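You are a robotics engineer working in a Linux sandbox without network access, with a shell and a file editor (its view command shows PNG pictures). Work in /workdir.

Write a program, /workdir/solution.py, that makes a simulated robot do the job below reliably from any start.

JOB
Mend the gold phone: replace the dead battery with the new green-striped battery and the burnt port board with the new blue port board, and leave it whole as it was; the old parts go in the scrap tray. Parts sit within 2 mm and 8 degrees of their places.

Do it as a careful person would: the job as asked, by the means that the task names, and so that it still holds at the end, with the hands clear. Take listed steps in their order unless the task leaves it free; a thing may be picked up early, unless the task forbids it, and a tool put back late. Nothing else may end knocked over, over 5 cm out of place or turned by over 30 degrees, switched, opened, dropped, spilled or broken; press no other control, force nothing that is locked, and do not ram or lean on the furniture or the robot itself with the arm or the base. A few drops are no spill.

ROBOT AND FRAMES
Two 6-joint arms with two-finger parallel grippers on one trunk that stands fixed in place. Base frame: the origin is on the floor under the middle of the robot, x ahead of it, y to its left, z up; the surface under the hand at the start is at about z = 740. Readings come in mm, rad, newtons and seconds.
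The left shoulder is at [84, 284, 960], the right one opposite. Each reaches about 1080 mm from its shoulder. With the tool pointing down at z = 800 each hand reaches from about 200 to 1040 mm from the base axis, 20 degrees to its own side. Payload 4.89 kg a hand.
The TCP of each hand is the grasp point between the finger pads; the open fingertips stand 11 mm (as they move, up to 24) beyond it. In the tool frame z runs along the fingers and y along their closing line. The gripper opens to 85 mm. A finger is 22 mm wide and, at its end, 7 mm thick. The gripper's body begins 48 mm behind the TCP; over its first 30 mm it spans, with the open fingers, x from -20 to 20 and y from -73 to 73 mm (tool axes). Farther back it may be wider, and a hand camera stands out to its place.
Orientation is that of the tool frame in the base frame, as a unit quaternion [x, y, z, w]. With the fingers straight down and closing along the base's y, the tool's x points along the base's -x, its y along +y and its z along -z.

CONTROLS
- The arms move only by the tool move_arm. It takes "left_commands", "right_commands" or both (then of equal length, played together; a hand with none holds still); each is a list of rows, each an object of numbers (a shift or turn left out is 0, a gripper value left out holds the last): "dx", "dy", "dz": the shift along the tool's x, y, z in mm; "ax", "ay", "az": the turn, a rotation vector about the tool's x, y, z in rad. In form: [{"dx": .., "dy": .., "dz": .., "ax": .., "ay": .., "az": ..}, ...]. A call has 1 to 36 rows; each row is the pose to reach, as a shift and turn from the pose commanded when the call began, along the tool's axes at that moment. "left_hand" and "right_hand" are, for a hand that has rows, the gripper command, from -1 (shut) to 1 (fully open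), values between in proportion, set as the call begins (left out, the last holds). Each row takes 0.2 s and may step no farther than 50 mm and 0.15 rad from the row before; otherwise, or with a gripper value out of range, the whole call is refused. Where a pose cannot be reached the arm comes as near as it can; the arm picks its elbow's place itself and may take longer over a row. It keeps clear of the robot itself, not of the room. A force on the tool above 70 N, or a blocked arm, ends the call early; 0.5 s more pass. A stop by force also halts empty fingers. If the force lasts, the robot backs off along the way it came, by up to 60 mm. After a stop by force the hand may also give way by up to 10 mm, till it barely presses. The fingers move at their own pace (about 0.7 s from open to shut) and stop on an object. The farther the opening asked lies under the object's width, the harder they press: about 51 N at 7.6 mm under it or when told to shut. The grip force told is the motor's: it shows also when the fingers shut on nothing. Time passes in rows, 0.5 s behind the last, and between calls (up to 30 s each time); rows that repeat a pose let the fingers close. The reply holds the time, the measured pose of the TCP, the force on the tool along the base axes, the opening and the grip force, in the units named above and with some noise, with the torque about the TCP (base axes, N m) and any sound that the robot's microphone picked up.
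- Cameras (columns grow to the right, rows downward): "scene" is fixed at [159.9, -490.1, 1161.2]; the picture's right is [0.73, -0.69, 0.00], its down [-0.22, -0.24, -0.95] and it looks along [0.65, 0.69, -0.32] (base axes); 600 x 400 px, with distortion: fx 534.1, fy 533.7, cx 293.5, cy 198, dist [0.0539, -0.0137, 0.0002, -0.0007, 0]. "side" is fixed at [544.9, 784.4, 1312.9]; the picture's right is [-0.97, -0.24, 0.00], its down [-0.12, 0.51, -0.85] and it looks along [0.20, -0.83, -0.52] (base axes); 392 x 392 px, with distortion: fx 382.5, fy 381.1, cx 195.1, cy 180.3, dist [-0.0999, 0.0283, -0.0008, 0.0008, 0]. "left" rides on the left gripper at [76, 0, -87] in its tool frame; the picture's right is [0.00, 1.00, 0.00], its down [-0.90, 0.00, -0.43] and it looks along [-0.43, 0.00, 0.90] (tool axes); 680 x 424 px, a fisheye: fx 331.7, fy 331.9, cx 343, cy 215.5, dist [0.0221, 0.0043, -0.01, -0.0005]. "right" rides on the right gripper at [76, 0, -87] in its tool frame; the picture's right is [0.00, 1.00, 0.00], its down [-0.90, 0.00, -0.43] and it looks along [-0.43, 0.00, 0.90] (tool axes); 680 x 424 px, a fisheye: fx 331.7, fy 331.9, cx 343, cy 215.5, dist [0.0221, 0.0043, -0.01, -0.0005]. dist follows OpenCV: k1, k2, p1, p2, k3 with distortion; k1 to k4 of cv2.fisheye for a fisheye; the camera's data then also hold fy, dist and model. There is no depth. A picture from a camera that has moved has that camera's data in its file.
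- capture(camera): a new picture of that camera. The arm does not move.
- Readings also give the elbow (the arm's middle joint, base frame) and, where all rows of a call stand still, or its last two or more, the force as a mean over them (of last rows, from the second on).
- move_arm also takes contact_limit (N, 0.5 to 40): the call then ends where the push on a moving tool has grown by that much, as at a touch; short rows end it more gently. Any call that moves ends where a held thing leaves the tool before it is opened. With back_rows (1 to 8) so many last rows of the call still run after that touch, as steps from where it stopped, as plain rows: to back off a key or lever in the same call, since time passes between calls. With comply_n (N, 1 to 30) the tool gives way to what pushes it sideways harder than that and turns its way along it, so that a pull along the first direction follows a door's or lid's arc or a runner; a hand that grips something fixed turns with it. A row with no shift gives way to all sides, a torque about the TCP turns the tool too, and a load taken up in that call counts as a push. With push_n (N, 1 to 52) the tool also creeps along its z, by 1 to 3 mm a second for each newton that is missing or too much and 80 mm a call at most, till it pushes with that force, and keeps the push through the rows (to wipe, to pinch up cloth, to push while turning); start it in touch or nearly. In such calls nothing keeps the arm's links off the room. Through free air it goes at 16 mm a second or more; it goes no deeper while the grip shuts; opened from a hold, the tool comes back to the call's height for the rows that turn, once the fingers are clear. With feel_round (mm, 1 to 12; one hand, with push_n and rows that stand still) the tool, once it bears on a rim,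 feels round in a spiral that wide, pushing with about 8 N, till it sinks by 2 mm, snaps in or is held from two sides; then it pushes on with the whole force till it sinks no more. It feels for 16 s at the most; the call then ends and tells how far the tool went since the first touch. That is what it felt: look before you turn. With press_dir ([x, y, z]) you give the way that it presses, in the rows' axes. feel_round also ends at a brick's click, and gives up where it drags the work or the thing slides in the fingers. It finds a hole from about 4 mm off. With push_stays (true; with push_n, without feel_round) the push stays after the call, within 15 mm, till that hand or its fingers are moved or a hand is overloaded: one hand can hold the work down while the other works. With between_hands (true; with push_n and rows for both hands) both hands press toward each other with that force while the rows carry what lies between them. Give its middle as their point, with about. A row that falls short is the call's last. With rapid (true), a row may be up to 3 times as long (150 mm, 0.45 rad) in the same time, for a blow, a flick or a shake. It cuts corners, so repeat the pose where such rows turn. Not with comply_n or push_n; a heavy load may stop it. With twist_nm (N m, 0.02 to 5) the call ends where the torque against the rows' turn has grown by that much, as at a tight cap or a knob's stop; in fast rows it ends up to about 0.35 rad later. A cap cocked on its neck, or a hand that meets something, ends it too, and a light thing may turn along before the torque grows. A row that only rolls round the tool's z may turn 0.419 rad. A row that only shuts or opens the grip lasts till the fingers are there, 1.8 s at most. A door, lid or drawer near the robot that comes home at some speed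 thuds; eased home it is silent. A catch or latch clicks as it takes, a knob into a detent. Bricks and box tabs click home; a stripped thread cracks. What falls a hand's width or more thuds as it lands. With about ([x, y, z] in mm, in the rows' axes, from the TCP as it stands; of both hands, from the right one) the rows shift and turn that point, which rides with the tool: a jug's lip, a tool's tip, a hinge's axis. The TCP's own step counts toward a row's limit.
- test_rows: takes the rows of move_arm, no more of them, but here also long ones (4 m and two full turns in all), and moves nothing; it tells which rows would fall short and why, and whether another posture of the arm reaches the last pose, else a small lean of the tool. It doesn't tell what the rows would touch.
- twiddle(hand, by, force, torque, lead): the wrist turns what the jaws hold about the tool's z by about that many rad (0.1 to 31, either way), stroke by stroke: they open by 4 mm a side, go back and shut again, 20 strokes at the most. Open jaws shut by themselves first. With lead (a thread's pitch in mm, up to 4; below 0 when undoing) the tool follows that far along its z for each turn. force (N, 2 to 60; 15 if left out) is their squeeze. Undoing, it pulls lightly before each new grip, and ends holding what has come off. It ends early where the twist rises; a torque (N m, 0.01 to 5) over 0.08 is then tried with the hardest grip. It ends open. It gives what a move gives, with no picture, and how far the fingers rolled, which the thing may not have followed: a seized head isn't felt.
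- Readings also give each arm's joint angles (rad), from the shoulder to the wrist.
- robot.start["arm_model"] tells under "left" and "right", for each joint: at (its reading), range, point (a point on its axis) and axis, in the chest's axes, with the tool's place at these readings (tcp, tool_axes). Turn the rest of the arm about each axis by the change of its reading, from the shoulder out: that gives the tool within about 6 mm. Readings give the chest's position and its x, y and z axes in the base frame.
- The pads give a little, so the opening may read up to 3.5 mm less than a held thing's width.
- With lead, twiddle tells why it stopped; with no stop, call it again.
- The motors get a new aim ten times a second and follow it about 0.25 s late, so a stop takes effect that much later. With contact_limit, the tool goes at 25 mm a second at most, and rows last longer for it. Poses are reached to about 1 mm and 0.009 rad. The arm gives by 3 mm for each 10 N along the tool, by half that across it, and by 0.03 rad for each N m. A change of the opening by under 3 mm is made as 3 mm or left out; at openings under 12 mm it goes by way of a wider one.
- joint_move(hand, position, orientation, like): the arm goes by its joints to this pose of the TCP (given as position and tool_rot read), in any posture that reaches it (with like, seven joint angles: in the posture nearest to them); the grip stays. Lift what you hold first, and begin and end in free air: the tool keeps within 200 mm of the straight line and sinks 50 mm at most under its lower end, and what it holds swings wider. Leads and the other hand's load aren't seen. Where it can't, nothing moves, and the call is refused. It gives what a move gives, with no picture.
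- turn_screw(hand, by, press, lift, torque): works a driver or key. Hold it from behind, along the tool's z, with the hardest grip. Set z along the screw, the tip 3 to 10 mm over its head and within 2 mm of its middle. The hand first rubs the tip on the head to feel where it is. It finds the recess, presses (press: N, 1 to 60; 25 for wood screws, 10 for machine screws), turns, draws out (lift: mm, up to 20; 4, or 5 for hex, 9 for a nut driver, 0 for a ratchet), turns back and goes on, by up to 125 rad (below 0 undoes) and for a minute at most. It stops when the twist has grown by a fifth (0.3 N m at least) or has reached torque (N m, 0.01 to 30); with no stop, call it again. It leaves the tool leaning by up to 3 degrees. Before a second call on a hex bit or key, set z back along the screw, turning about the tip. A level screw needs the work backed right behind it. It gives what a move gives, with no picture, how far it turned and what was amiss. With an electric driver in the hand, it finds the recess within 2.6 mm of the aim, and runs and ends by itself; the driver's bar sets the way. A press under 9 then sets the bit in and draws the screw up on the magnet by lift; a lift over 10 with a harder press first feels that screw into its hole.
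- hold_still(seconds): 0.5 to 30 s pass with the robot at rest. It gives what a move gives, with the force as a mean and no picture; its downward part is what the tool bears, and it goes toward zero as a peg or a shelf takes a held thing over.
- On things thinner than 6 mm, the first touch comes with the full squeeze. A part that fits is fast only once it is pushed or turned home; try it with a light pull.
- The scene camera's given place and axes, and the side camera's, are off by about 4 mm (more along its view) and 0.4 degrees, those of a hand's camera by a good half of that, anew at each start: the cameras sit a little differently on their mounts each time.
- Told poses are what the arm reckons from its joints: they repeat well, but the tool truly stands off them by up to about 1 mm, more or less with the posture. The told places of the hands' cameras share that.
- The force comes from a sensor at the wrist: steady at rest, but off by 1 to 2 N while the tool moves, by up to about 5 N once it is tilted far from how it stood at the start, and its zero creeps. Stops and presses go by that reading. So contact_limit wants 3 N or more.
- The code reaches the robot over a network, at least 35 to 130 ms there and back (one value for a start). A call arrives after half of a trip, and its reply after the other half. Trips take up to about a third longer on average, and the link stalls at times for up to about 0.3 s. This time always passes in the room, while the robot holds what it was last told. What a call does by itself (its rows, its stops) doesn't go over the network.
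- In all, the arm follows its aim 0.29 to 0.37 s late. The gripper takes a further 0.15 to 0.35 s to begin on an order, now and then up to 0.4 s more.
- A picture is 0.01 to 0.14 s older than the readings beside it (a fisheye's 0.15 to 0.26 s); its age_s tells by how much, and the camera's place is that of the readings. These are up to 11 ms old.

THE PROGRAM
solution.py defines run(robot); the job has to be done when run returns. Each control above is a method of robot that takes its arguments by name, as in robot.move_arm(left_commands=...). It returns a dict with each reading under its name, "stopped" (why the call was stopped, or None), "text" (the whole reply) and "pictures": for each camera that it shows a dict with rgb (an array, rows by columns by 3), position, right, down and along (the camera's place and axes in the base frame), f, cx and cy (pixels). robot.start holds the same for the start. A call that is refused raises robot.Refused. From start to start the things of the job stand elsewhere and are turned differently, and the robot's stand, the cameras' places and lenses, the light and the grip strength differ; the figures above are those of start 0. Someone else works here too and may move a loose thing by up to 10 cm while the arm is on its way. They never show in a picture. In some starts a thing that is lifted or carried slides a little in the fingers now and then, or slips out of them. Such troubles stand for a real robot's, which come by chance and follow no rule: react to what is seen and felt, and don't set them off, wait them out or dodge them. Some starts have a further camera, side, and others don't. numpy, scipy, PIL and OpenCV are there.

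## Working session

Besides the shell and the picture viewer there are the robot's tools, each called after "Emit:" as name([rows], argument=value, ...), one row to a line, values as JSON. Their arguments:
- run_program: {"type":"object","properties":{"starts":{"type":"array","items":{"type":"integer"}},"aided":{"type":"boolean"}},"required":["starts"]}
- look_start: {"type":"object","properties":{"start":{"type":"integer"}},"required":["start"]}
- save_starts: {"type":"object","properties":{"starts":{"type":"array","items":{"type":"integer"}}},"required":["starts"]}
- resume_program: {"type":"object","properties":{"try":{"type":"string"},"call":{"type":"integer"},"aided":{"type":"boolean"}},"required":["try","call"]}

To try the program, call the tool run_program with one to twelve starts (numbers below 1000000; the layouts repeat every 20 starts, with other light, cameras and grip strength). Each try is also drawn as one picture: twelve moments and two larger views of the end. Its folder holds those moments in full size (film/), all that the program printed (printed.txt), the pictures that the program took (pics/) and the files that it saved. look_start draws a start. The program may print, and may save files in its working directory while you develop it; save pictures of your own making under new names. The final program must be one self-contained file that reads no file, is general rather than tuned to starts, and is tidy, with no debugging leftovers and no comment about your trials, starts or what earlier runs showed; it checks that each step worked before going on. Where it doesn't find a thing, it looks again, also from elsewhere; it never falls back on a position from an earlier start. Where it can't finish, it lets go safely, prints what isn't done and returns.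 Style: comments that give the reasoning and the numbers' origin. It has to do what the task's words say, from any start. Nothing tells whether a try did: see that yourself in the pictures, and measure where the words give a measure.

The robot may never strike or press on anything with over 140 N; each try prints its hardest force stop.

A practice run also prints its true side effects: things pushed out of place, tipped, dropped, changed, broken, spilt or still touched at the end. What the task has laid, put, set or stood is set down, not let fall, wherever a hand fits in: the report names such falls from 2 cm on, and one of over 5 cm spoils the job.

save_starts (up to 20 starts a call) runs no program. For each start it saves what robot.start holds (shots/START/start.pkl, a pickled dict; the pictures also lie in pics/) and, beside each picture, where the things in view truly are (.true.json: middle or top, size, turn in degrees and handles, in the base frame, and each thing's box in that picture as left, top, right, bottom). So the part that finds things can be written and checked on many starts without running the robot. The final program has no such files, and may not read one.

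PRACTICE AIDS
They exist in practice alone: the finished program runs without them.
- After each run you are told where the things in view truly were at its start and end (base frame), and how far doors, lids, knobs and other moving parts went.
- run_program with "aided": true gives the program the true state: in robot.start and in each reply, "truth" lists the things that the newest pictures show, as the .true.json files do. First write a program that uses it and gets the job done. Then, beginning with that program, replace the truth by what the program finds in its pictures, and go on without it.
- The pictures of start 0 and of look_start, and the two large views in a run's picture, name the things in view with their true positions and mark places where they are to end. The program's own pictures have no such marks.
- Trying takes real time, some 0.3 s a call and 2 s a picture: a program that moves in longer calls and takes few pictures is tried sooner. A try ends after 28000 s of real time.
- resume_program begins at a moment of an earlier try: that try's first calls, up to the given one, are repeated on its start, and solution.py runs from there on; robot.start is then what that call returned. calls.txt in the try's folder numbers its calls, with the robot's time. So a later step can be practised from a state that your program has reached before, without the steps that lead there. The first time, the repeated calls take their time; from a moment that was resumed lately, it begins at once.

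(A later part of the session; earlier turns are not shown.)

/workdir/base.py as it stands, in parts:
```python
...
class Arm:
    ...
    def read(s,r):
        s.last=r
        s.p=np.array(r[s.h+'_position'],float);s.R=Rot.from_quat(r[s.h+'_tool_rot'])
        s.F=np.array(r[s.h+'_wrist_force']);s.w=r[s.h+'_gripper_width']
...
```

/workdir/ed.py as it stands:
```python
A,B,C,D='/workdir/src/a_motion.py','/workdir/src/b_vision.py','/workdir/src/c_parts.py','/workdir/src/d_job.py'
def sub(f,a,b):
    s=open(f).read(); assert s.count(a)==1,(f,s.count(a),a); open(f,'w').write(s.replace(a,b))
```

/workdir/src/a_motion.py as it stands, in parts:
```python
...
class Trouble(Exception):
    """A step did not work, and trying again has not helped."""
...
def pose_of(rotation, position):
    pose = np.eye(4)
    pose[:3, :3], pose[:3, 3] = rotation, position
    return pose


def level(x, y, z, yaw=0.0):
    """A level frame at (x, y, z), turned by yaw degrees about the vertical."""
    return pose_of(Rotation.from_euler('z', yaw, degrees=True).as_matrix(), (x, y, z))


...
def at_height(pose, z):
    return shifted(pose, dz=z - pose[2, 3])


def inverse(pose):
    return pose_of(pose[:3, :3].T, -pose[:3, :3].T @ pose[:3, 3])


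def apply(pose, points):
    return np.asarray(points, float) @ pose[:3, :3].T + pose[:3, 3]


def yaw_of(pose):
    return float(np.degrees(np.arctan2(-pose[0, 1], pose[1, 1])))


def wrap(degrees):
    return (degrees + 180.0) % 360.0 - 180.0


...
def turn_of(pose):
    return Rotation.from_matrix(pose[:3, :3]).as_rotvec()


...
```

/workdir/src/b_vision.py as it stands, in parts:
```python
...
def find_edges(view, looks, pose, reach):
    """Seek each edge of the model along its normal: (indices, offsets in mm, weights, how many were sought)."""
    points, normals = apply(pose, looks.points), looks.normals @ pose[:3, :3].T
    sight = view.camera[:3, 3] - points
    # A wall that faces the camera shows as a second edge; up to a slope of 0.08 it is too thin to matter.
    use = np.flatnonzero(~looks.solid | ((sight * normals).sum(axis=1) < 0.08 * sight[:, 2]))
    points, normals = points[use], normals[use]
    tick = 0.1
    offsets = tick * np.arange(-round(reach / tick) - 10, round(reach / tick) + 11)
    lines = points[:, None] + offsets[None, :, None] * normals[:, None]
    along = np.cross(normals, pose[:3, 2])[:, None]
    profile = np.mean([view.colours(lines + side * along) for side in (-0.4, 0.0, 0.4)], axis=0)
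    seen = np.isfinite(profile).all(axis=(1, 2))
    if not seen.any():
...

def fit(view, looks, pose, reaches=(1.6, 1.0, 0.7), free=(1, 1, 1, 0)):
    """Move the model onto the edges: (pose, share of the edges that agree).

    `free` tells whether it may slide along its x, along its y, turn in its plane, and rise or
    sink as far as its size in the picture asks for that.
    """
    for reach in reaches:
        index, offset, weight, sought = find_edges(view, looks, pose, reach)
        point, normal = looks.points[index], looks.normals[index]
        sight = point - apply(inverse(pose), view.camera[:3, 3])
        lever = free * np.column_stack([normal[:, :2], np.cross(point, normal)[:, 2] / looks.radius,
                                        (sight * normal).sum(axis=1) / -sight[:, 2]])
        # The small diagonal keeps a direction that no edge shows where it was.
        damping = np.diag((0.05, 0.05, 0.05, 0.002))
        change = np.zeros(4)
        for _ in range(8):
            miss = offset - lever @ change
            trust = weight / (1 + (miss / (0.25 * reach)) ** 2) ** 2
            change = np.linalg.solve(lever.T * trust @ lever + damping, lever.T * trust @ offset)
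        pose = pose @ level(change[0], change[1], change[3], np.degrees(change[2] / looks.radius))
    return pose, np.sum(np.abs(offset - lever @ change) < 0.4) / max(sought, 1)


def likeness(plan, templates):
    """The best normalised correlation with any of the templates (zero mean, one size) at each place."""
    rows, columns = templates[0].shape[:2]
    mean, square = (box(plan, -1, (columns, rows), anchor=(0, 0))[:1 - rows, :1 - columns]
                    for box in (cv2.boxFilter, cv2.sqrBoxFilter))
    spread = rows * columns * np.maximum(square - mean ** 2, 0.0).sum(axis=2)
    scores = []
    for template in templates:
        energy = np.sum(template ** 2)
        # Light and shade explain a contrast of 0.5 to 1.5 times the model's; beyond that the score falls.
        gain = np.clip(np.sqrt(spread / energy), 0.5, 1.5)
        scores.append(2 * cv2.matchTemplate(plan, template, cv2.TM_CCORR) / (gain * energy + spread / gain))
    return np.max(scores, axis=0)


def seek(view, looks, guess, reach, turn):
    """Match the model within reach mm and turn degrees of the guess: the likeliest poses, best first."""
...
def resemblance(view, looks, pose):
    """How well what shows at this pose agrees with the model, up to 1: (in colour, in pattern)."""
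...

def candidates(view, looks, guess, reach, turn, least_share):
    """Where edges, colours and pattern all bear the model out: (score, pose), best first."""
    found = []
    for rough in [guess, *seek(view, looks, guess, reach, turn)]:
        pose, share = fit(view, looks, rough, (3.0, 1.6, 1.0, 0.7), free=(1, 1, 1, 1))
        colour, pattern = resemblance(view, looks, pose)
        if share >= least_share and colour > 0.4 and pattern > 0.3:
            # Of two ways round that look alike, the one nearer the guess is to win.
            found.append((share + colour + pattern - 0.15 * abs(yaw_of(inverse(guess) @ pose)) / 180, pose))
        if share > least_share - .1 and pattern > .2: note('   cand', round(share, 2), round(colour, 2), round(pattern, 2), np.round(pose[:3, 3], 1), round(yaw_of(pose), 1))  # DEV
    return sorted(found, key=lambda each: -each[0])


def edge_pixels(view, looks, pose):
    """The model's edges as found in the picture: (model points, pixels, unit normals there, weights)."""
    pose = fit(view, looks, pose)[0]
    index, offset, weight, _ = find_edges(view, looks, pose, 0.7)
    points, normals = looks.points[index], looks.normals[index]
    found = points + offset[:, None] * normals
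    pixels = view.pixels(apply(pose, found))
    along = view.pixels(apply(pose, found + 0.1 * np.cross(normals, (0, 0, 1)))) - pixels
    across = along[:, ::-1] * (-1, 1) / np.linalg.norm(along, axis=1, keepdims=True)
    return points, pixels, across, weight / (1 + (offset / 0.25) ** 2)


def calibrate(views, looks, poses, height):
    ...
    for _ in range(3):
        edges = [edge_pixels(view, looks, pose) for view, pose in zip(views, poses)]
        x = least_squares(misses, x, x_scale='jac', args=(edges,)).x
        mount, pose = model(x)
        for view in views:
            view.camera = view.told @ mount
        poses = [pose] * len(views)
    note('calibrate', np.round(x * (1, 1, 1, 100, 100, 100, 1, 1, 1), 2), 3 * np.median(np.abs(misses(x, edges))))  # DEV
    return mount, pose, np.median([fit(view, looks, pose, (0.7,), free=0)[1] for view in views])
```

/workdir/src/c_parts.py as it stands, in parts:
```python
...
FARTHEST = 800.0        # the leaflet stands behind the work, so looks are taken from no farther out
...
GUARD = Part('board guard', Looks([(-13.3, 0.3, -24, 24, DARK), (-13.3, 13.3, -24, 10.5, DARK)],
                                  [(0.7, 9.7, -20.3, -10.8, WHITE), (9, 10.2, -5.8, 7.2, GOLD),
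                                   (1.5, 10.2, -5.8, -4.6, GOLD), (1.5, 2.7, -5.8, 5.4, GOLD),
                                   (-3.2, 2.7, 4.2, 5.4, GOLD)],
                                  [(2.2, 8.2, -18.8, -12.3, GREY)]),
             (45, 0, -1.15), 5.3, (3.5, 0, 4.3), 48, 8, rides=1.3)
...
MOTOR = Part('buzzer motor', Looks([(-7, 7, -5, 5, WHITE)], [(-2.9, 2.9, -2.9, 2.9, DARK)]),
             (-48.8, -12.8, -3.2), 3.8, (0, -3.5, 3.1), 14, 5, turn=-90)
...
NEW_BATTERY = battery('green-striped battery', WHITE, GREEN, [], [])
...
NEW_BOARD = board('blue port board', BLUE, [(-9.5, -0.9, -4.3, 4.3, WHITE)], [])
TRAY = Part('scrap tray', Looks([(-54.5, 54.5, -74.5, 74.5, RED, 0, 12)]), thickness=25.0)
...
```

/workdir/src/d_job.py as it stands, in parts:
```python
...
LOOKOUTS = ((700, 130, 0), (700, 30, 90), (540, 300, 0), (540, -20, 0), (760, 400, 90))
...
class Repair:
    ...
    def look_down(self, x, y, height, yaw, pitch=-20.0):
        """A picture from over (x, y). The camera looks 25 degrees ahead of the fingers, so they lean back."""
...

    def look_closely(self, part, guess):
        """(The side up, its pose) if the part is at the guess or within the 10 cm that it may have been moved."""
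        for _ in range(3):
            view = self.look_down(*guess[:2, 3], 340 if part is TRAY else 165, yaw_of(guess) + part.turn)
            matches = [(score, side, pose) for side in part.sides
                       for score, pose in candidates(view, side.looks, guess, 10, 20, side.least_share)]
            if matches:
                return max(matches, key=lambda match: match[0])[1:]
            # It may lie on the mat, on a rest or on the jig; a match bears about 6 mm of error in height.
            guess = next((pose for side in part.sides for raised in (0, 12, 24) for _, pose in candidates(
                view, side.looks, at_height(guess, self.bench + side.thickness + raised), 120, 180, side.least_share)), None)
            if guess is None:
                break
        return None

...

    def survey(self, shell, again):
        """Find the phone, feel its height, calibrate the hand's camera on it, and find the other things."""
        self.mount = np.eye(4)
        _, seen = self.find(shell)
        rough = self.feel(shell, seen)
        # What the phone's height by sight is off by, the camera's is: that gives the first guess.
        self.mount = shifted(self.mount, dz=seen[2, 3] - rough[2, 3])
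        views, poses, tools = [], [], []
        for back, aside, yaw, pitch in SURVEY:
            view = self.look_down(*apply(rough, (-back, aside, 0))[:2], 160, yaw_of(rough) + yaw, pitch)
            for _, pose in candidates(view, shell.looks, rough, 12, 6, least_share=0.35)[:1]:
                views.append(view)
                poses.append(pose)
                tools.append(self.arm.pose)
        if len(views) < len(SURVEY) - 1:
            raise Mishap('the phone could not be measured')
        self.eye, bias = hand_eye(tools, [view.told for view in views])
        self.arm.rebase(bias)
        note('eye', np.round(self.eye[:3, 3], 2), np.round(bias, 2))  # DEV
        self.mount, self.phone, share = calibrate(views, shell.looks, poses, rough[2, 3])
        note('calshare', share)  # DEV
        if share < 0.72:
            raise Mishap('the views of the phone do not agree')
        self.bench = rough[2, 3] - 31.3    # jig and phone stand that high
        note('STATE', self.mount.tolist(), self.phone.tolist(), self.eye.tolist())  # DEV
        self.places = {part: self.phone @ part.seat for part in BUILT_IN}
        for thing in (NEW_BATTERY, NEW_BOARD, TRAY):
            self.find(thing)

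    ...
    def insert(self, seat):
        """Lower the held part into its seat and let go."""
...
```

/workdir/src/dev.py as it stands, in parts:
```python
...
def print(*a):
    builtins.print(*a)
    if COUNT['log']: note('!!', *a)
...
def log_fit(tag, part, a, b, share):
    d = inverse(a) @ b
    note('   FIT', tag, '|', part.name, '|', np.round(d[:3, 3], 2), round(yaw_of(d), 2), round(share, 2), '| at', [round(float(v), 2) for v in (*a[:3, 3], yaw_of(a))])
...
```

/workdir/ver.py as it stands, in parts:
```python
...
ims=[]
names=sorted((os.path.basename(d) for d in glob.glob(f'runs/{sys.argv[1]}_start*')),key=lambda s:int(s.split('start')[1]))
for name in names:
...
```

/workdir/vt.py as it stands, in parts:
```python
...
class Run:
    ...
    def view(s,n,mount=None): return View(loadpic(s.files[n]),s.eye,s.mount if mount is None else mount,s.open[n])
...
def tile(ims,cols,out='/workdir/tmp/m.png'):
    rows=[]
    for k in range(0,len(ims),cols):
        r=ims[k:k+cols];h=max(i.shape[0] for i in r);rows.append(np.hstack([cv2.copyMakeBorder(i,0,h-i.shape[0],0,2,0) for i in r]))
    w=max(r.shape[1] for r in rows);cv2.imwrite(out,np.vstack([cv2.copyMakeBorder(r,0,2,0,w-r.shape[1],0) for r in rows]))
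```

Emit:
run_program(starts=[9,10,11,12,13,15], aided=true)

```text
start 9: the program ran to its end; ended at 246 s after 83 calls; force stops 0; side effects: none; picture: runs/037_start9/film.png
truly, at the start (base frame, mm): green-striped battery middle [671.0, -25.0, 755.0], turned -97.0 degrees; blue port board middle [655.0, -117.0, 755.0], turned -97.0 degrees; phone mid frame middle [739.0, 147.0, 765.0], turned -90.0 degrees; gold back shell middle [739.0, 147.0, 767.0], turned -90.0 degrees; scrap top [798.0, -30.0, 744.0], turned -88.0 degrees; spares rest middle [661.0, -72.0, 746.0], turned -97.0 degrees; ribbed rest middle [759.0, 347.0, 745.0], turned -90.0 degrees; scrap tray middle [798.0, -30.0, 752.0], turned -88.0 degrees; new display middle [572.0, -382.0, 753.0], turned 180.0 degrees; display rest middle [622.0, -382.0, 746.0], turned -90.0 degrees; rubber press pad middle [677.0, -382.0, 757.0], turned -90.0 degrees; yellow sim card middle [681.0, 575.0, 753.0], turned -90.0 degrees
truly, at the end (base frame, mm): green-striped battery middle [671.0, -25.0, 755.0], turned -97.0 degrees; blue port board middle [655.0, -117.0, 755.0], turned -97.0 degrees; phone mid frame middle [739.0, 147.0, 765.0], turned -90.0 degrees; orange ribbon bridge middle [733.0, 159.0, 767.0], turned -90.0 degrees; steel retainer middle [770.0, 148.0, 767.0], turned -90.0 degrees; black board guard middle [784.0, 147.0, 767.0], turned -90.0 degrees; loudspeaker unit middle [690.0, 147.0, 767.0], turned -90.0 degrees; gold back shell middle [715.0, 198.0, 759.0], turned -84.0 degrees; dead battery middle [737.0, 147.0, 765.0], turned -90.0 degrees; burnt port board middle [690.0, 147.0, 766.0], turned -90.0 degrees; scrap top [798.0, -30.0, 744.0], turned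 -88.0 degrees; ribbed rest middle [759.0, 347.0, 745.0], turned -90.0 degrees; leaflet middle [1014.0, 103.0, 873.0], turned -93.0 degrees; new display middle [572.0, -382.0, 753.0], turned 180.0 degrees; scrap tray middle [798.0, -30.0, 752.0], turned -88.0 degrees; red frame middle [637.0, -617.0, 756.0], turned 180.0 degrees
(test) the gold back shell dropped; trying again
Giving up: the gold back shell is nowhere to be seen. Not done: take off the gold back shell, take off the loudspeaker, take off the board guard, take off the steel retainer, take off the ribbon bridge, scrap the dead battery, take off the buzzer motor, scrap the burnt port board, fit the blue port board, fit the buzzer motor, fit the green-striped battery, fit the ribbon bridge, fit the steel retainer, fit the board guard, fit the loudspeaker, fit the gold back shell, check on the dead battery, check on the burnt port board

start 10: the program ran to its end; ended at 364 s after 204 calls; force stops 0; side effects: none; picture: runs/037_start10/film.png
truly, at the start (base frame, mm): green-striped battery middle [694.0, 24.0, 755.0], turned -81.0 degrees; blue port board middle [704.0, -69.0, 755.0], turned -81.0 degrees; phone mid frame middle [739.0, 147.0, 765.0], turned -90.0 degrees; gold back shell middle [739.0, 147.0, 767.0], turned -90.0 degrees; scrap top [836.0, -48.0, 744.0], turned -90.0 degrees; yellow sim card middle [681.0, 575.0, 753.0], turned -90.0 degrees; coin motor middle [754.0, 567.0, 755.0], turned -90.0 degrees; ribbed rest middle [759.0, 347.0, 745.0], turned -90.0 degrees; ringer speaker middle [681.0, 647.0, 755.0], turned -90.0 degrees; spares rest middle [698.0, -24.0, 746.0], turned -81.0 degrees; white torch module middle [754.0, 619.0, 755.0], turned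 -90.0 degrees; new display middle [572.0, -382.0, 753.0], turned 180.0 degrees; steel board shield middle [831.0, 575.0, 755.0], turned -90.0 degrees; module rest middle [759.0, 647.0, 746.0], turned -90.0 degrees; square camera middle [754.0, 672.0, 755.0], turned -90.0 degrees; display rest middle [622.0, -382.0, 746.0], turned -90.0 degrees
truly, at the end (base frame, mm): green-striped battery middle [694.0, 24.0, 755.0], turned -81.0 degrees; blue port board middle [704.0, -69.0, 755.0], turned -81.0 degrees; steel buzzer motor middle [690.0, 134.0, 766.0], turned -90.0 degrees; phone mid frame middle [739.0, 147.0, 765.0], turned -90.0 degrees; orange ribbon bridge middle [733.0, 159.0, 767.0], turned -90.0 degrees; steel retainer middle [770.0, 148.0, 767.0], turned -90.0 degrees; black board guard middle [784.0, 147.0, 767.0], turned -90.0 degrees; loudspeaker unit middle [658.0, 154.0, 759.0], turned -88.0 degrees; gold back shell middle [540.0, 245.0, 744.0], turned -90.0 degrees; dead battery middle [737.0, 147.0, 765.0], turned -90.0 degrees; burnt port board middle [690.0, 147.0, 766.0], turned -90.0 degrees; scrap top [836.0, -48.0, 744.0], turned -90.0 degrees; spares rest middle [698.0, -24.0, 746.0], turned -81.0 degrees; new display middle [572.0, -382.0, 753.0], turned 180.0 degrees; ribbed rest middle [759.0, 347.0, 745.0], turned -90.0 degrees; red frame middle [637.0, -617.0, 756.0], turned 180.0 degrees
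(test) the gold back shell dropped; trying again
(test) the loudspeaker dropped; trying again
the loudspeaker is not where it was a moment ago; trying again
the fingers missed the loudspeaker; trying again
the loudspeaker is not where it was a moment ago; trying again
the fingers missed the loudspeaker; trying again
the fingers missed the loudspeaker; trying again
Giving up: the loudspeaker keeps giving trouble. Not done: take off the loudspeaker, take off the board guard, take off the steel retainer, take off the ribbon bridge, scrap the dead battery, take off the buzzer motor, scrap the burnt port board, fit the blue port board, fit the buzzer motor, fit the green-striped battery, fit the ribbon bridge, fit the steel retainer, fit the board guard, fit the loudspeaker, fit the gold back shell, check on the dead battery, check on the burnt port board

start 11: the program ran to its end; ended at 236 s after 83 calls; force stops 0; side effects: none; picture: runs/037_start11/film.png
truly, at the start (base frame, mm): green-striped battery middle [647.0, 87.0, 755.0], turned -84.0 degrees; blue port board middle [653.0, -6.0, 755.0], turned -84.0 degrees; phone mid frame middle [739.0, 247.0, 765.0], turned -90.0 degrees; gold back shell middle [739.0, 247.0, 767.0], turned -90.0 degrees; scrap top [789.0, 109.0, 744.0], turned -88.0 degrees; spares rest middle [648.0, 38.0, 746.0], turned -84.0 degrees; new display middle [572.0, -282.0, 753.0], turned -180.0 degrees; scrap tray middle [789.0, 109.0, 752.0], turned -88.0 degrees; display rest middle [622.0, -282.0, 746.0], turned -90.0 degrees; rubber press pad middle [677.0, -282.0, 757.0], turned -90.0 degrees; ribbed rest middle [759.0, 447.0, 745.0], turned -90.0 degrees; yellow sim card middle [681.0, 675.0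, 753.0], turned -90.0 degrees
truly, at the end (base frame, mm): green-striped battery middle [647.0, 87.0, 755.0], turned -84.0 degrees; blue port board middle [653.0, -6.0, 755.0], turned -84.0 degrees; phone mid frame middle [739.0, 247.0, 765.0], turned -90.0 degrees; orange ribbon bridge middle [733.0, 259.0, 767.0], turned -90.0 degrees; steel retainer middle [770.0, 248.0, 767.0], turned -90.0 degrees; black board guard middle [784.0, 247.0, 767.0], turned -90.0 degrees; loudspeaker unit middle [690.0, 247.0, 767.0], turned -90.0 degrees; gold back shell middle [637.0, 299.0, 756.0], turned -88.0 degrees; dead battery middle [737.0, 247.0, 765.0], turned -90.0 degrees; burnt port board middle [690.0, 247.0, 766.0], turned -90.0 degrees; scrap top [789.0, 109.0, 744.0], turned -88.0 degrees; ribbed rest middle [759.0, 447.0, 745.0], turned -90.0 degrees; red frame middle [637.0, -517.0, 756.0], turned -180.0 degrees; scrap tray middle [789.0, 109.0, 752.0], turned -88.0 degrees; spares rest middle [648.0, 38.0, 746.0], turned -84.0 degrees; new display middle [572.0, -282.0, 753.0], turned -180.0 degrees
(test) the gold back shell dropped; trying again
Giving up: the gold back shell is nowhere to be seen. Not done: take off the gold back shell, take off the loudspeaker, take off the board guard, take off the steel retainer, take off the ribbon bridge, scrap the dead battery, take off the buzzer motor, scrap the burnt port board, fit the blue port board, fit the buzzer motor, fit the green-striped battery, fit the ribbon bridge, fit the steel retainer, fit the board guard, fit the loudspeaker, fit the gold back shell, check on the dead battery, check on the burnt port board

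start 12: the program ran to its end; ended at 763 s after 342 calls; force stops 0; side effects: none; picture: runs/037_start12/film.png
truly, at the start (base frame, mm): green-striped battery middle [617.0, 13.0, 755.0], turned -125.0 degrees; blue port board middle [561.0, -61.0, 755.0], turned -125.0 degrees; phone mid frame middle [739.0, 147.0, 765.0], turned -90.0 degrees; gold back shell middle [739.0, 147.0, 767.0], turned -90.0 degrees; scrap top [786.0, -108.0, 744.0], turned -127.0 degrees; ribbed rest middle [759.0, 347.0, 745.0], turned -90.0 degrees; yellow sim card middle [681.0, 575.0, 753.0], turned -90.0 degrees; coin motor middle [754.0, 567.0, 755.0], turned -90.0 degrees; white torch module middle [754.0, 619.0, 755.0], turned -90.0 degrees; steel board shield middle [831.0, 575.0, 755.0], turned -90.0 degrees; ringer speaker middle [681.0, 647.0, 755.0], turned -90.0 degrees; spares rest middle [587.0, -24.0, 746.0], turned -125.0 degrees; module rest middle [759.0, 647.0, 746.0], turned -90.0 degrees; new display middle [572.0, -382.0, 753.0], turned 180.0 degrees; square camera middle [754.0, 672.0, 755.0], turned -90.0 degrees; white number pad middle [831.0, 652.0, 755.0], turned -90.0 degrees
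truly, at the end (base frame, mm): green-striped battery middle [617.0, 13.0, 755.0], turned -125.0 degrees; blue port board middle [561.0, -61.0, 755.0], turned -125.0 degrees; steel buzzer motor middle [690.0, 135.0, 771.0], turned -91.0 degrees; phone mid frame middle [739.0, 147.0, 765.0], turned -90.0 degrees; orange ribbon bridge middle [518.0, 357.0, 742.0], turned -90.0 degrees; steel retainer middle [602.0, 330.0, 742.0], turned -90.0 degrees; black board guard middle [524.0, 141.0, 743.0], turned -90.0 degrees; loudspeaker unit middle [584.0, 144.0, 743.0], turned -90.0 degrees; gold back shell middle [541.0, 240.0, 744.0], turned -90.0 degrees; dead battery middle [778.0, -119.0, 746.0], turned -128.0 degrees; burnt port board middle [690.0, 147.0, 766.0], turned -90.0 degrees; scrap top [786.0, -108.0, 744.0], turned -127.0 degrees; steel board shield middle [830.0, 575.0, 755.0], turned -90.0 degrees; white number pad middle [831.0, 652.0, 755.0], turned -90.0 degrees; coin motor middle [754.0, 567.0, 755.0], turned -90.0 degrees; white torch module middle [754.0, 619.0, 755.0], turned -90.0 degrees
(test) the ribbon bridge dropped; trying again
(test) the buzzer motor dropped; trying again
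the buzzer motor is not where it was a moment ago; trying again
the buzzer motor has moved; trying again
the fingers missed the buzzer motor; trying again
something keeps the fingers from the buzzer motor; trying again
something keeps the fingers from the buzzer motor; trying again
Giving up: the buzzer motor keeps giving trouble. Not done: take off the buzzer motor, scrap the burnt port board, fit the blue port board, fit the buzzer motor, fit the green-striped battery, fit the ribbon bridge, fit the steel retainer, fit the board guard, fit the loudspeaker, fit the gold back shell, check on the dead battery, check on the burnt port board

start 13: the program ran to its end; ended at 663 s after 338 calls; force stops 0; side effects: none; picture: runs/037_start13/film.png
truly, at the start (base frame, mm): green-striped battery middle [656.0, 29.0, 755.0], turned -83.0 degrees; blue port board middle [664.0, -64.0, 755.0], turned -83.0 degrees; phone mid frame middle [739.0, 147.0, 765.0], turned -90.0 degrees; gold back shell middle [739.0, 147.0, 767.0], turned -90.0 degrees; scrap top [799.0, -51.0, 744.0], turned -93.0 degrees; ribbed rest middle [759.0, 347.0, 745.0], turned -90.0 degrees; spares rest middle [658.0, -19.0, 746.0], turned -83.0 degrees; yellow sim card middle [681.0, 575.0, 753.0], turned -90.0 degrees; coin motor middle [754.0, 567.0, 755.0], turned -90.0 degrees; ringer speaker middle [681.0, 647.0, 755.0], turned -90.0 degrees; white torch module middle [754.0, 619.0, 755.0], turned -90.0 degrees; scrap tray middle [799.0, -51.0, 752.0], turned -93.0 degrees; steel board shield middle [831.0, 575.0, 755.0], turned -90.0 degrees; new display middle [572.0, -382.0, 753.0], turned 180.0 degrees; module rest middle [759.0, 647.0, 746.0], turned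 -90.0 degrees; display rest middle [622.0, -382.0, 746.0], turned -90.0 degrees
truly, at the end (base frame, mm): green-striped battery middle [656.0, 29.0, 755.0], turned -83.0 degrees; blue port board middle [664.0, -64.0, 755.0], turned -83.0 degrees; steel buzzer motor middle [691.0, 134.0, 766.0], turned -90.0 degrees; phone mid frame middle [739.0, 147.0, 765.0], turned -90.0 degrees; orange ribbon bridge middle [517.0, 324.0, 742.0], turned -90.0 degrees; steel retainer middle [602.0, 336.0, 742.0], turned -90.0 degrees; black board guard middle [518.0, 146.0, 743.0], turned -90.0 degrees; loudspeaker unit middle [578.0, 146.0, 743.0], turned -90.0 degrees; gold back shell middle [542.0, 246.0, 744.0], turned -90.0 degrees; dead battery middle [763.0, 67.0, 742.0], turned -94.0 degrees; burnt port board middle [691.0, 147.0, 766.0], turned -90.0 degrees; scrap top [802.0, -50.0, 744.0], turned -91.0 degrees; scrap tray middle [802.0, -50.0, 752.0], turned -91.0 degrees; spares rest middle [658.0, -19.0, 746.0], turned -83.0 degrees; leaflet middle [1021.0, 134.0, 873.0], turned -93.0 degrees; new display middle [572.0, -382.0, 753.0], turned 180.0 degrees
(test) the board guard dropped; trying again
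(test) the dead battery dropped; trying again
something keeps the fingers from the dead battery; trying again
something keeps the fingers from the dead battery; trying again
something keeps the fingers from the dead battery; trying again
something keeps the fingers from the dead battery; trying again
something keeps the fingers from the dead battery; trying again
Giving up: the dead battery keeps giving trouble. Not done: scrap the dead battery, take off the buzzer motor, scrap the burnt port board, fit the blue port board, fit the buzzer motor, fit the green-striped battery, fit the ribbon bridge, fit the steel retainer, fit the board guard, fit the loudspeaker, fit the gold back shell, check on the dead battery, check on the burnt port board

start 15: the program ran to its end; ended at 289 s after 130 calls; force stops 0; side effects: none; picture: runs/037_start15/film.png
truly, at the start (base frame, mm): green-striped battery middle [590.0, 11.0, 755.0], turned -58.0 degrees; blue port board middle [635.0, -70.0, 755.0], turned -58.0 degrees; phone mid frame middle [739.0, 147.0, 765.0], turned -90.0 degrees; gold back shell middle [739.0, 147.0, 767.0], turned -90.0 degrees; scrap top [796.0, -13.0, 744.0], turned -102.0 degrees; yellow sim card middle [681.0, 575.0, 753.0], turned -90.0 degrees; ribbed rest middle [759.0, 347.0, 745.0], turned -90.0 degrees; coin motor middle [754.0, 567.0, 755.0], turned -90.0 degrees; spares rest middle [612.0, -32.0, 746.0], turned -58.0 degrees; ringer speaker middle [681.0, 647.0, 755.0], turned -90.0 degrees; white torch module middle [754.0, 619.0, 755.0], turned -90.0 degrees; steel board shield middle [831.0, 575.0, 755.0], turned -90.0 degrees; module rest middle [759.0, 647.0, 746.0], turned -90.0 degrees; square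 camera middle [754.0, 672.0, 755.0], turned -90.0 degrees; scrap tray middle [796.0, -13.0, 752.0], turned -102.0 degrees; green menu pad middle [681.0, 722.0, 755.0], turned -90.0 degrees
truly, at the end (base frame, mm): green-striped battery middle [590.0, 11.0, 755.0], turned -58.0 degrees; blue port board middle [635.0, -70.0, 755.0], turned -58.0 degrees; steel buzzer motor middle [690.0, 134.0, 766.0], turned -90.0 degrees; phone mid frame middle [739.0, 147.0, 765.0], turned -90.0 degrees; orange ribbon bridge middle [733.0, 159.0, 767.0], turned -90.0 degrees; steel retainer middle [770.0, 148.0, 767.0], turned -90.0 degrees; black board guard middle [784.0, 147.0, 767.0], turned -90.0 degrees; loudspeaker unit middle [662.0, 148.0, 761.0], turned -108.0 degrees; gold back shell middle [539.0, 314.0, 744.0], turned -90.0 degrees; dead battery middle [737.0, 147.0, 765.0], turned -90.0 degrees; burnt port board middle [690.0, 147.0, 766.0], turned -90.0 degrees; scrap top [796.0, -13.0, 744.0], turned -102.0 degrees; ribbed rest middle [759.0, 347.0, 745.0], turned -90.0 degrees; coin motor middle [754.0, 567.0, 755.0], turned -90.0 degrees; steel board shield middle [831.0, 575.0, 755.0], turned -90.0 degrees; yellow sim card middle [681.0, 575.0, 753.0], turned -90.0 degrees
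(test) the gold back shell dropped; trying again
(test) the loudspeaker dropped; trying again
Giving up: the loudspeaker is nowhere to be seen. Not done: take off the loudspeaker, take off the board guard, take off the steel retainer, take off the ribbon bridge, scrap the dead battery, take off the buzzer motor, scrap the burnt port board, fit the blue port board, fit the buzzer motor, fit the green-striped battery, fit the ribbon bridge, fit the steel retainer, fit the board guard, fit the loudspeaker, fit the gold back shell, check on the dead battery, check on the burnt port board
```

```bash
cd /workdir && for f in runs/0{2,3}*/log.txt; do case $f in *037*|*033*|*034*|*035*) continue;; esac; awk -v f=$f '/^PIC/{t=$NF} /pulled/{tp=t} /left the tool/{print f, "gripPic",tp, $0} /slid in/{print f,prev,$0} {prev=$0}' $f | cut -c1-190; done; ls runs | tr '\n' ' '
```

```text
runs/028_start0/log.txt gripPic 611.9     mv 719.9 [506.8 334.5 754.3] -> [509.8, 331.9, 769.1] F [-1.3  0.3 14.6] w 7.6 {'left_hand': -1.0} stopped in row 3 (left hand): the held thing left
runs/029_start7/log.txt gripPic 850.0     mv 904.3 [566.3 476.1 799.1] -> [596.5, 418.5, 798.7] F [-0.3 -0.1  0.2] w 23.9 {} stopped in row 11 (left hand): the held thing left the tool; the 
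runs/030_start12/log.txt gripPic 500.4     mv 558.3 [551.5 365.8 765.8] -> [551.1, 365.8, 767.7] F [-0.9  0.2  2.5] w 0.0 {'left_hand': -1.0} stopped in row 1 (left hand): the held thing lef
runs/030_start17/log.txt gripPic 321.4     mv 373.1 [689.4 130.2 796.9] -> [690.0, 130.5, 793.0] F [-0.5 -0.4  0.2] w 0.0 {} stopped in row 4 (left hand): the held thing left the tool; the c
runs/032_start3/log.txt gripPic 655.6     mv 660.2 [733.7 163.8 791.7] -> [706.6, 184.8, 791.1] F [-0.6 -0.8 -0.2] w 15.2 {} stopped in row 10 (left hand): the held thing left the tool; the 
runs/032_start3/log.txt gripPic 1157.5     mv 1161.8 [789.  147.2 798.7] -> [788.2, 146.5, 798.4] F [ 0.  -0.3  0.8] w 36.8 {} stopped in row 11 (left hand): the held thing left the tool; th
runs/032_start3/log.txt gripPic 1225.1     mv 1229.3 [788.6 147.2 798.1] -> [787.4, 146.9, 799.0] F [ 0.3 -0.2  0.9] w 33.2 {} stopped in row 11 (left hand): the held thing left the tool; th
runs/036_start22/log.txt    FIT carried | ribbon bridge | [-0.    0.88  0.  ] -0.0 0.63 | at [732.28, 161.32, 780.44, 0.37] !! the ribbon bridge has slid in the fingers; trying again
runs/036_start28/log.txt gripPic 281.7     mv 286.7 [544.8 418.3 791.4] -> [543.7, 419.2, 791.5] F [ 0.4 -1.3 -0.6] w 42.0 {} stopped in row 13 (left hand): the held thing left the tool; the
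runs/036_start28/log.txt gripPic 430.6     mv 435.0 [487.9  99.8 801. ] -> [487.8, 100.5, 801.4] F [ 0.5 -1.4 -0.4] w 4.0 {} stopped in row 12 (left hand): the held thing left the tool; the 
runs/036_start3/log.txt gripPic 242.0     mv 246.5 [610.3 338.9 799.1] -> [608.6, 339.6, 799.4] F [0.2 0.  0.5] w 34.0 {} stopped in row 12 (left hand): the held thing left the tool; the com
002_start0 003_start0 004_start2 005_start0 006_start0 007_start0 008_start0 009_start0 010_start0 011_start0 012_start0 013_start0 014_start0 015_start0 016_start0 017_start0 018_start0 019_start0 020_start0 021_start0 022_start0 022_start16 022_start5 022_start7 023_start5 024_start0 025_start0 026_start0 027_start0 027_start1 027_start2 027_start3 028_start0 028_start2 028_start4 028_start5 029_start1 029_start3 029_start6 029_start7 029_start8 029_start9 030_start10 030_start11 030_start12 030_start13 030_start14 030_start15 030_start16 030_start17 031_start12 032_start0 032_start14 032_start18 032_start19 032_start2 032_start3 032_start6 032_start7 033_start0 034_start0 035_start0 036_start20 036_start21 036_start22 036_start23 036_start24 036_start25 036_start26 036_start27 036_start28 036_start3 037_start10 037_start11 037_start12 037_start13 037_start15 037_start9 
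```

```bash
cd /workdir && cat > drops.py <<'E'
from vt import *
ims=[]
for d in sorted(glob.glob(f'runs/{sys.argv[1]}_start*')):
    r=Run(os.path.basename(d));n=0;last=None
    for i,l in enumerate(r.lines):
        if l.startswith('PIC'): n=int(l.split()[1])
        if l.startswith('DROP'): last=(n+1,l)
    if any('Giving up' in l for l in r.lines) and last:
        print(d,last)
        im=cv2.imread(r.files[last[0]])[20:330,130:560].copy();cv2.putText(im,d[14:],(4,14),0,.5,(0,255,255),2);ims.append(cv2.resize(im,None,fx=1.25,fy=1.25,interpolation=cv2.INTER_CUBIC))
tile(ims,3)
E
python drops.py 037
```

```text
runs/037_start10 (29, 'DROP loudspeaker 2 7 [588.4 120.6 798.6]')
runs/037_start11 (20, 'DROP gold back shell 5 10 [542.  342.1 796.8]')
runs/037_start12 (47, 'DROP buzzer motor 1 11 [639.7 179.5 802.3]')
runs/037_start13 (42, 'DROP dead battery 2 10 [763.5  40.8 799.2]')
runs/037_start15 (29, 'DROP loudspeaker 2 7 [576.9 146.7 800.7]')
runs/037_start9 (19, 'DROP gold back shell 2 10 [641.2 195.2 797. ]')
```

View /workdir/tmp/m.png

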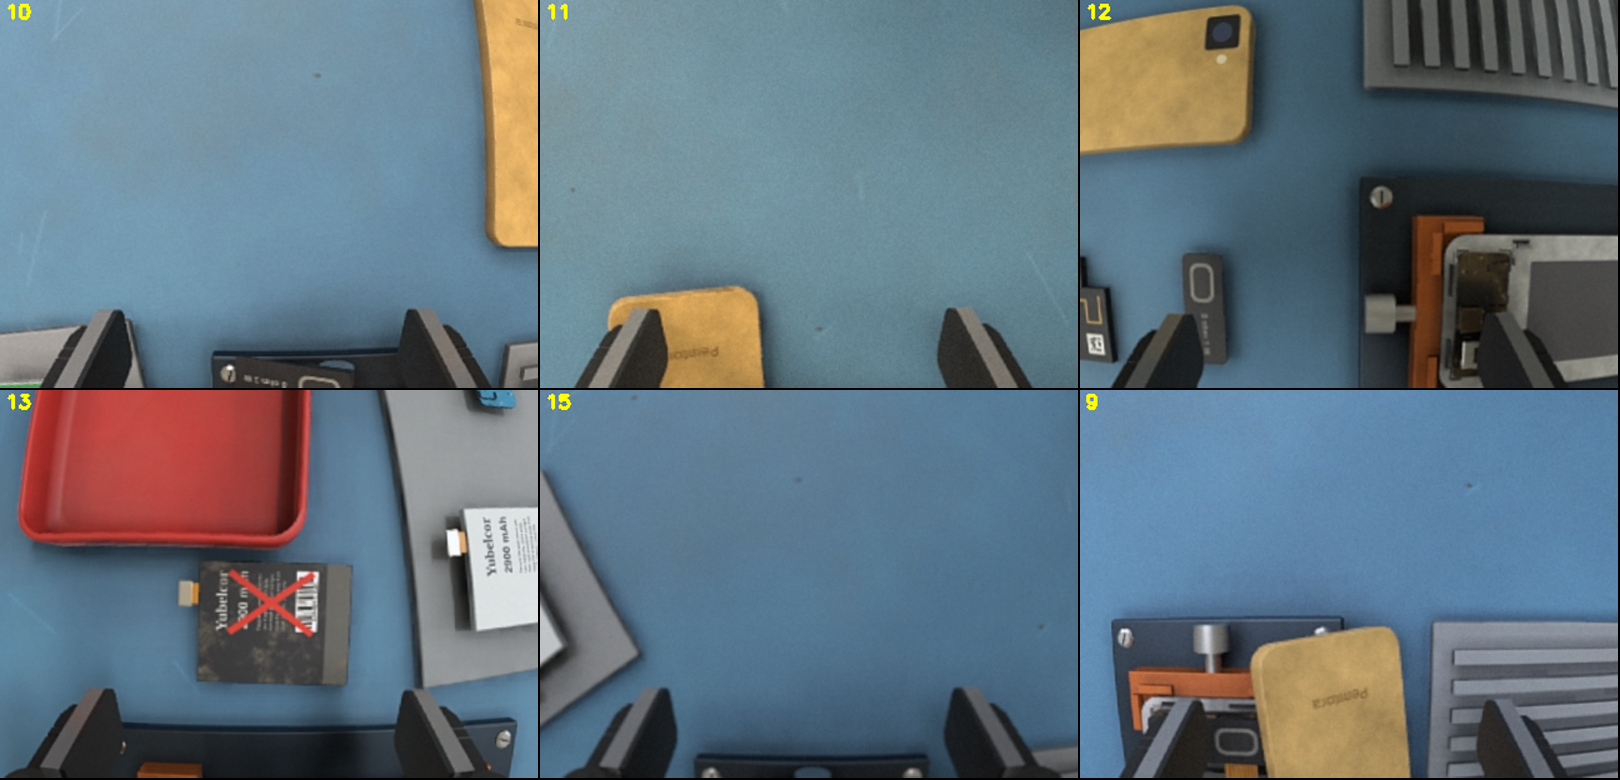

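```bash
cd /workdir && cp -r src tmp/src_036 && cat > tmp/e.py <<'E'
import sys;sys.path.insert(0,'/workdir')
from ed import *
s=open(B).read()
a=s.index('def fit(');b=s.index('def likeness')
s=s[:a]+'''# The ways in which a fit may move a model: along its x, y and z, and about them.
FLAT, LEVEL, FREE = (1, 1, 0, 0, 0, 1), (1, 1, 1, 0, 0, 1), (1, 1, 1, 1, 1, 1)


def fit(views, looks, pose, reaches=(1.6, 1.0, 0.7), free=FLAT):
    """Move the model onto the edges in the views: (pose, share of the edges that agree)."""
    # The small diagonal keeps a direction that no edge shows where it was.
    damping = np.diag((0.05, 0.05, 0.002, 0.01, 0.01, 0.05))
    for reach in reaches:
        edges = [find_edges(view, looks, pose, reach) for view in views]
        index, offset, weight, sought = (np.hstack(each) for each in zip(*edges))
        cameras = np.repeat([view.camera[:3, 3] for view in views], [len(each[0]) for each in edges], axis=0)
        point, normal = looks.points[index], looks.normals[index]
        # An edge that rises seems to shift away from the camera.
        sight = point - apply(inverse(pose), cameras)
        pull = normal - np.outer((sight * normal).sum(axis=1) / sight[:, 2], (0, 0, 1))
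        lever = free * np.hstack([pull, np.cross(point, pull) / looks.radius])
        change = np.zeros(6)
        for _ in range(8):
            miss = offset - lever @ change
            trust = weight / (1 + (miss / (0.25 * reach)) ** 2) ** 2
            change = np.linalg.solve(lever.T * trust @ lever + damping, lever.T * trust @ offset)
        pose = pose @ pose_of(Rotation.from_rotvec(change[3:] / looks.radius).as_matrix(), change[:3])
    return pose, np.sum(np.abs(offset - lever @ change) < 0.4) / max(sought.sum(), 1)


'''+s[b:]
a=s.index('def candidates(');b=s.index('def edge_pixels')
s=s[:a]+'''Match = namedtuple('Match', 'score share side pose')


def confirm(views, side, rough, free):
    """Fit the model from a rough pose: a list of the one match if colours and pattern bear it out."""
    pose, share = fit(views, side.looks, rough, (3.0, 1.6, 1.0, 0.7), free)
    colour, pattern = resemblance(views[0], side.looks, pose)
    if share > .45 and pattern > .2 and len(views) == 1: note('   cand', round(share, 2), round(colour, 2), round(pattern, 2), np.round(pose[:3, 3], 1), round(yaw_of(pose), 1), side.whole.sides.index(side))  # DEV
    return [Match(share + colour + pattern, share, side, pose)] * bool(share > 0.2 and colour > 0.4 and pattern > 0.3)


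def level_matches(view, sides, guess, reach, turn):
    """Where any of these sides of a part shows, lying about level; the best first."""
    matches = [match for side in sides for rough in (guess, *seek(view, side.looks, guess, reach, turn))
               for match in confirm([view], side, rough, LEVEL)]
    # Of two ways round that look alike, the one nearer the guess is to win.
    return sorted(matches, key=lambda match: 0.15 * abs(yaw_of(inverse(guess) @ match.pose)) / 180 - match.score)


def tilted_matches(views, match, heights):
    """The match, found in the first view, at whatever height and tilt all the views agree; the best first."""
    camera = views[0].camera[:3, 3]
    ray = match.pose[:3, 3] - camera
    tilts = [Rotation.from_rotvec((x, y, 0)).as_matrix() for x in (0, -0.4, 0.4) for y in (0, -0.4, 0.4)]
    roughs = [pose_of(match.pose[:3, :3] @ tilt, camera + ray * (z - camera[2]) / ray[2])
              for z in heights for tilt in tilts]
    fits = sorted((fit(views, match.side.looks, rough, (3.0, 1.6), FREE) for rough in roughs), key=lambda each: -each[1])
    return [found for pose, _ in fits[:5] for found in confirm(views, match.side, pose, FREE)]


'''+s[b:]
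open(B,'w').write(s)
sub(B,"(sight * normals).sum(axis=1) < 0.08 * sight[:, 2])","(sight * normals).sum(axis=1) < 0.08 * sight @ pose[:3, 2])")
sub(B,"    pose = fit(view, looks, pose)[0]","    pose = fit([view], looks, pose)[0]")
sub(B,"np.median([fit(view, looks, pose, (0.7,), free=0)[1] for view in views])","np.median([fit([view], looks, pose, (0.7,), free=0)[1] for view in views])")
sub(A,"def wrap(degrees):",'''def tilt_of(pose):
    return float(np.degrees(np.arccos(min(pose[2, 2], 1.0))))


def levelled(pose):
    return level(*pose[:3, 3], yaw_of(pose))


def wrap(degrees):''')
E
python tmp/e.py; cat > tmp/q.py <<'E'
from vt import *
import time
note=lambda *a:None
import vt;vt.note=note
for name in sorted(glob.glob('runs/036_start*')):
  r=Run(os.path.basename(name));out=[]
  for n,tag,p,pose,a in r.fits():
    if tag.strip()=='hover' and p in (NEW_BATTERY,NEW_BOARD,MOTOR,GUARD):
        vs=[r.view(n-1),r.view(n)]
        t=time.time()
        q,sh=fit(vs,p.looks,pose,(3,1.6,1,.7),FREE)
        out.append(f'{p.name.split()[-1]} dz {q[2,3]-pose[2,3]:.2f} tilt {tilt_of(q):.1f} sh {sh:.2f}')
  print(name[9:],' | '.join(out),round(time.time()-t,3))
E
PYTHONPATH=.:$PYTHONPATH python tmp/q.py
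```

```text
start20 board dz -0.10 tilt 3.8 sh 0.75 | motor dz 0.57 tilt 1.3 sh 0.99 | battery dz -0.72 tilt 0.2 sh 0.84 | guard dz 0.19 tilt 2.5 sh 0.91 0.02
start21 board dz 0.33 tilt 1.8 sh 0.91 | motor dz 0.08 tilt 2.5 sh 0.94 | battery dz -0.47 tilt 0.3 sh 0.84 | guard dz 0.93 tilt 2.3 sh 0.97 0.021
start22 motor dz 0.60 tilt 2.2 sh 1.00 | board dz 0.62 tilt 6.5 sh 0.79 | motor dz -0.34 tilt 2.0 sh 1.00 | battery dz -1.04 tilt 1.1 sh 0.83 | guard dz -0.24 tilt 1.8 sh 0.91 0.022
start23 board dz 0.44 tilt 1.1 sh 0.84 | motor dz -0.67 tilt 1.1 sh 0.98 | battery dz -0.43 tilt 0.4 sh 0.87 | guard dz 0.63 tilt 0.6 sh 0.93 0.021
start24 board dz 0.43 tilt 1.4 sh 0.84 | motor dz 0.36 tilt 3.1 sh 0.90 | battery dz -0.58 tilt 0.3 sh 0.81 | guard dz 0.49 tilt 1.6 sh 0.97 0.021
start25 board dz -0.22 tilt 2.4 sh 0.76 | motor dz 0.25 tilt 3.1 sh 1.00 | battery dz -1.05 tilt 0.5 sh 0.84 | guard dz -0.25 tilt 1.7 sh 0.81 0.022
start26 board dz 0.17 tilt 2.8 sh 0.84 | motor dz 0.23 tilt 4.0 sh 0.91 | battery dz -0.02 tilt 0.2 sh 0.89 | guard dz 0.32 tilt 3.4 sh 0.88 0.022
start27 board dz 0.34 tilt 0.9 sh 0.84 | motor dz 0.46 tilt 4.3 sh 0.81 | battery dz -0.65 tilt 0.2 sh 0.88 | guard dz -0.11 tilt 2.4 sh 0.98 0.022
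start28 motor dz -0.46 tilt 0.6 sh 1.00 | board dz -0.07 tilt 2.5 sh 0.80 | motor dz -0.64 tilt 2.2 sh 1.00 | battery dz -0.51 tilt 0.7 sh 0.86 | guard dz 0.86 tilt 1.4 sh 0.90 0.02
start3 board dz 0.20 tilt 0.9 sh 0.81 | motor dz 0.24 tilt 4.1 sh 0.98 | battery dz -0.60 tilt 0.7 sh 0.89 | guard dz 0.45 tilt 1.4 sh 0.93 0.02
```

```bash
cd /workdir && cat > tmp/e.py <<'E'
import sys;sys.path.insert(0,'/workdir')
from ed import *
s=open(D).read()
a=s.index('    def look_closely(');b=s.index('    def survey(')
s=s[:a]+'''    def look_closely(self, part, guess, all_round):
        """The best match of the part at the guess, or None.

        One view from above does for a part that lies level; its height and tilt take two more.
        """
        yaw = yaw_of(guess) + part.turn
        views = [self.look_down(*guess[:2, 3], 340 if part is TRAY else 165, yaw)]
        matches = level_matches(views[0], part.sides, guess, 10, 20)
        if matches and (all_round or not any(map(is_sure, matches))):
            # The camera steps toward the fingers' side, so that they hide no more of the part.
            stand = level(*matches[0].pose[:3, 3], yaw_of(views[0].tool))
            views += [self.look_down(*apply(stand, (45, aside, 0))[:2], 165, yaw) for aside in (-55, 55)]
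            heights = self.bench + matches[0].side.thickness + np.arange(0, 36, 5)
            rivals = [match for match in matches if match.score > matches[0].score - 0.25]
            matches = sorted((found for match in distinct(rivals)[:3] for found in tilted_matches(views, match, heights)),
                             key=lambda match: -match.score)
            for m in matches[:3]: note('   tilted', round(m.score, 2), round(m.share, 2), part.sides.index(m.side), np.round(m.pose[:3, 3], 1), np.round(np.degrees(turn_of(m.pose)), 1), 'tilt', round(tilt_of(m.pose), 1))  # DEV
            if matches: log_fit('round', part, matches[0].pose, matches[0].pose, matches[0].share); note('POSE', part.sides.index(matches[0].side), matches[0].pose.tolist())  # DEV
        return next(filter(is_sure, matches), None)

    def clues(self, part):
        """Where the part may be: where it was last, then wherever its like shows around there or from afar."""
        last = self.places.get(part)
        if last is not None:
            yield last
            # It may have been moved by 10 cm, or have fallen on the mat, on a rest or on the jig.
            view = self.look_down(*last[:2, 3], 340 if part is TRAY else 200, yaw_of(last) + part.turn)
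            for side in part.sides:
                matches = [match for raised in (0, 12, 24) for match in level_matches(
                    view, [side], at_height(last, self.bench + side.thickness + raised), 120, 180)]
                yield from (match.pose for match in distinct(sorted(matches, key=lambda match: -match.score))[:2])
        for x, y, yaw in LOOKOUTS:
            view = self.look_down(x, y, 340, yaw)
            middle = level(x, y, self.bench + part.thickness + 10, 0 if last is None else yaw_of(last))
            for match in distinct(level_matches(view, [part], middle, 280, 180))[:3]:
                if match.pose[0, 3] < FARTHEST + 130:
                    yield match.pose

    def find(self, part, all_round=False):
        """Which side of the part is up, and its pose."""
        note('find', part.name)  # DEV
        for guess in self.clues(part):
            match = self.look_closely(part, guess, all_round)
            if match:
                self.places[part] = levelled(match.pose)
                if match.side is not part: note('   SIDE', part.sides.index(match.side), np.round(match.pose[:3, 3], 1), round(yaw_of(match.pose)))  # DEV
                return match.side, match.pose
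        raise Trouble(f'the {part.name} is nowhere to be seen')

'''+s[b:]
open(D,'w').write(s)
E
echo
```

```text
(no output)
```

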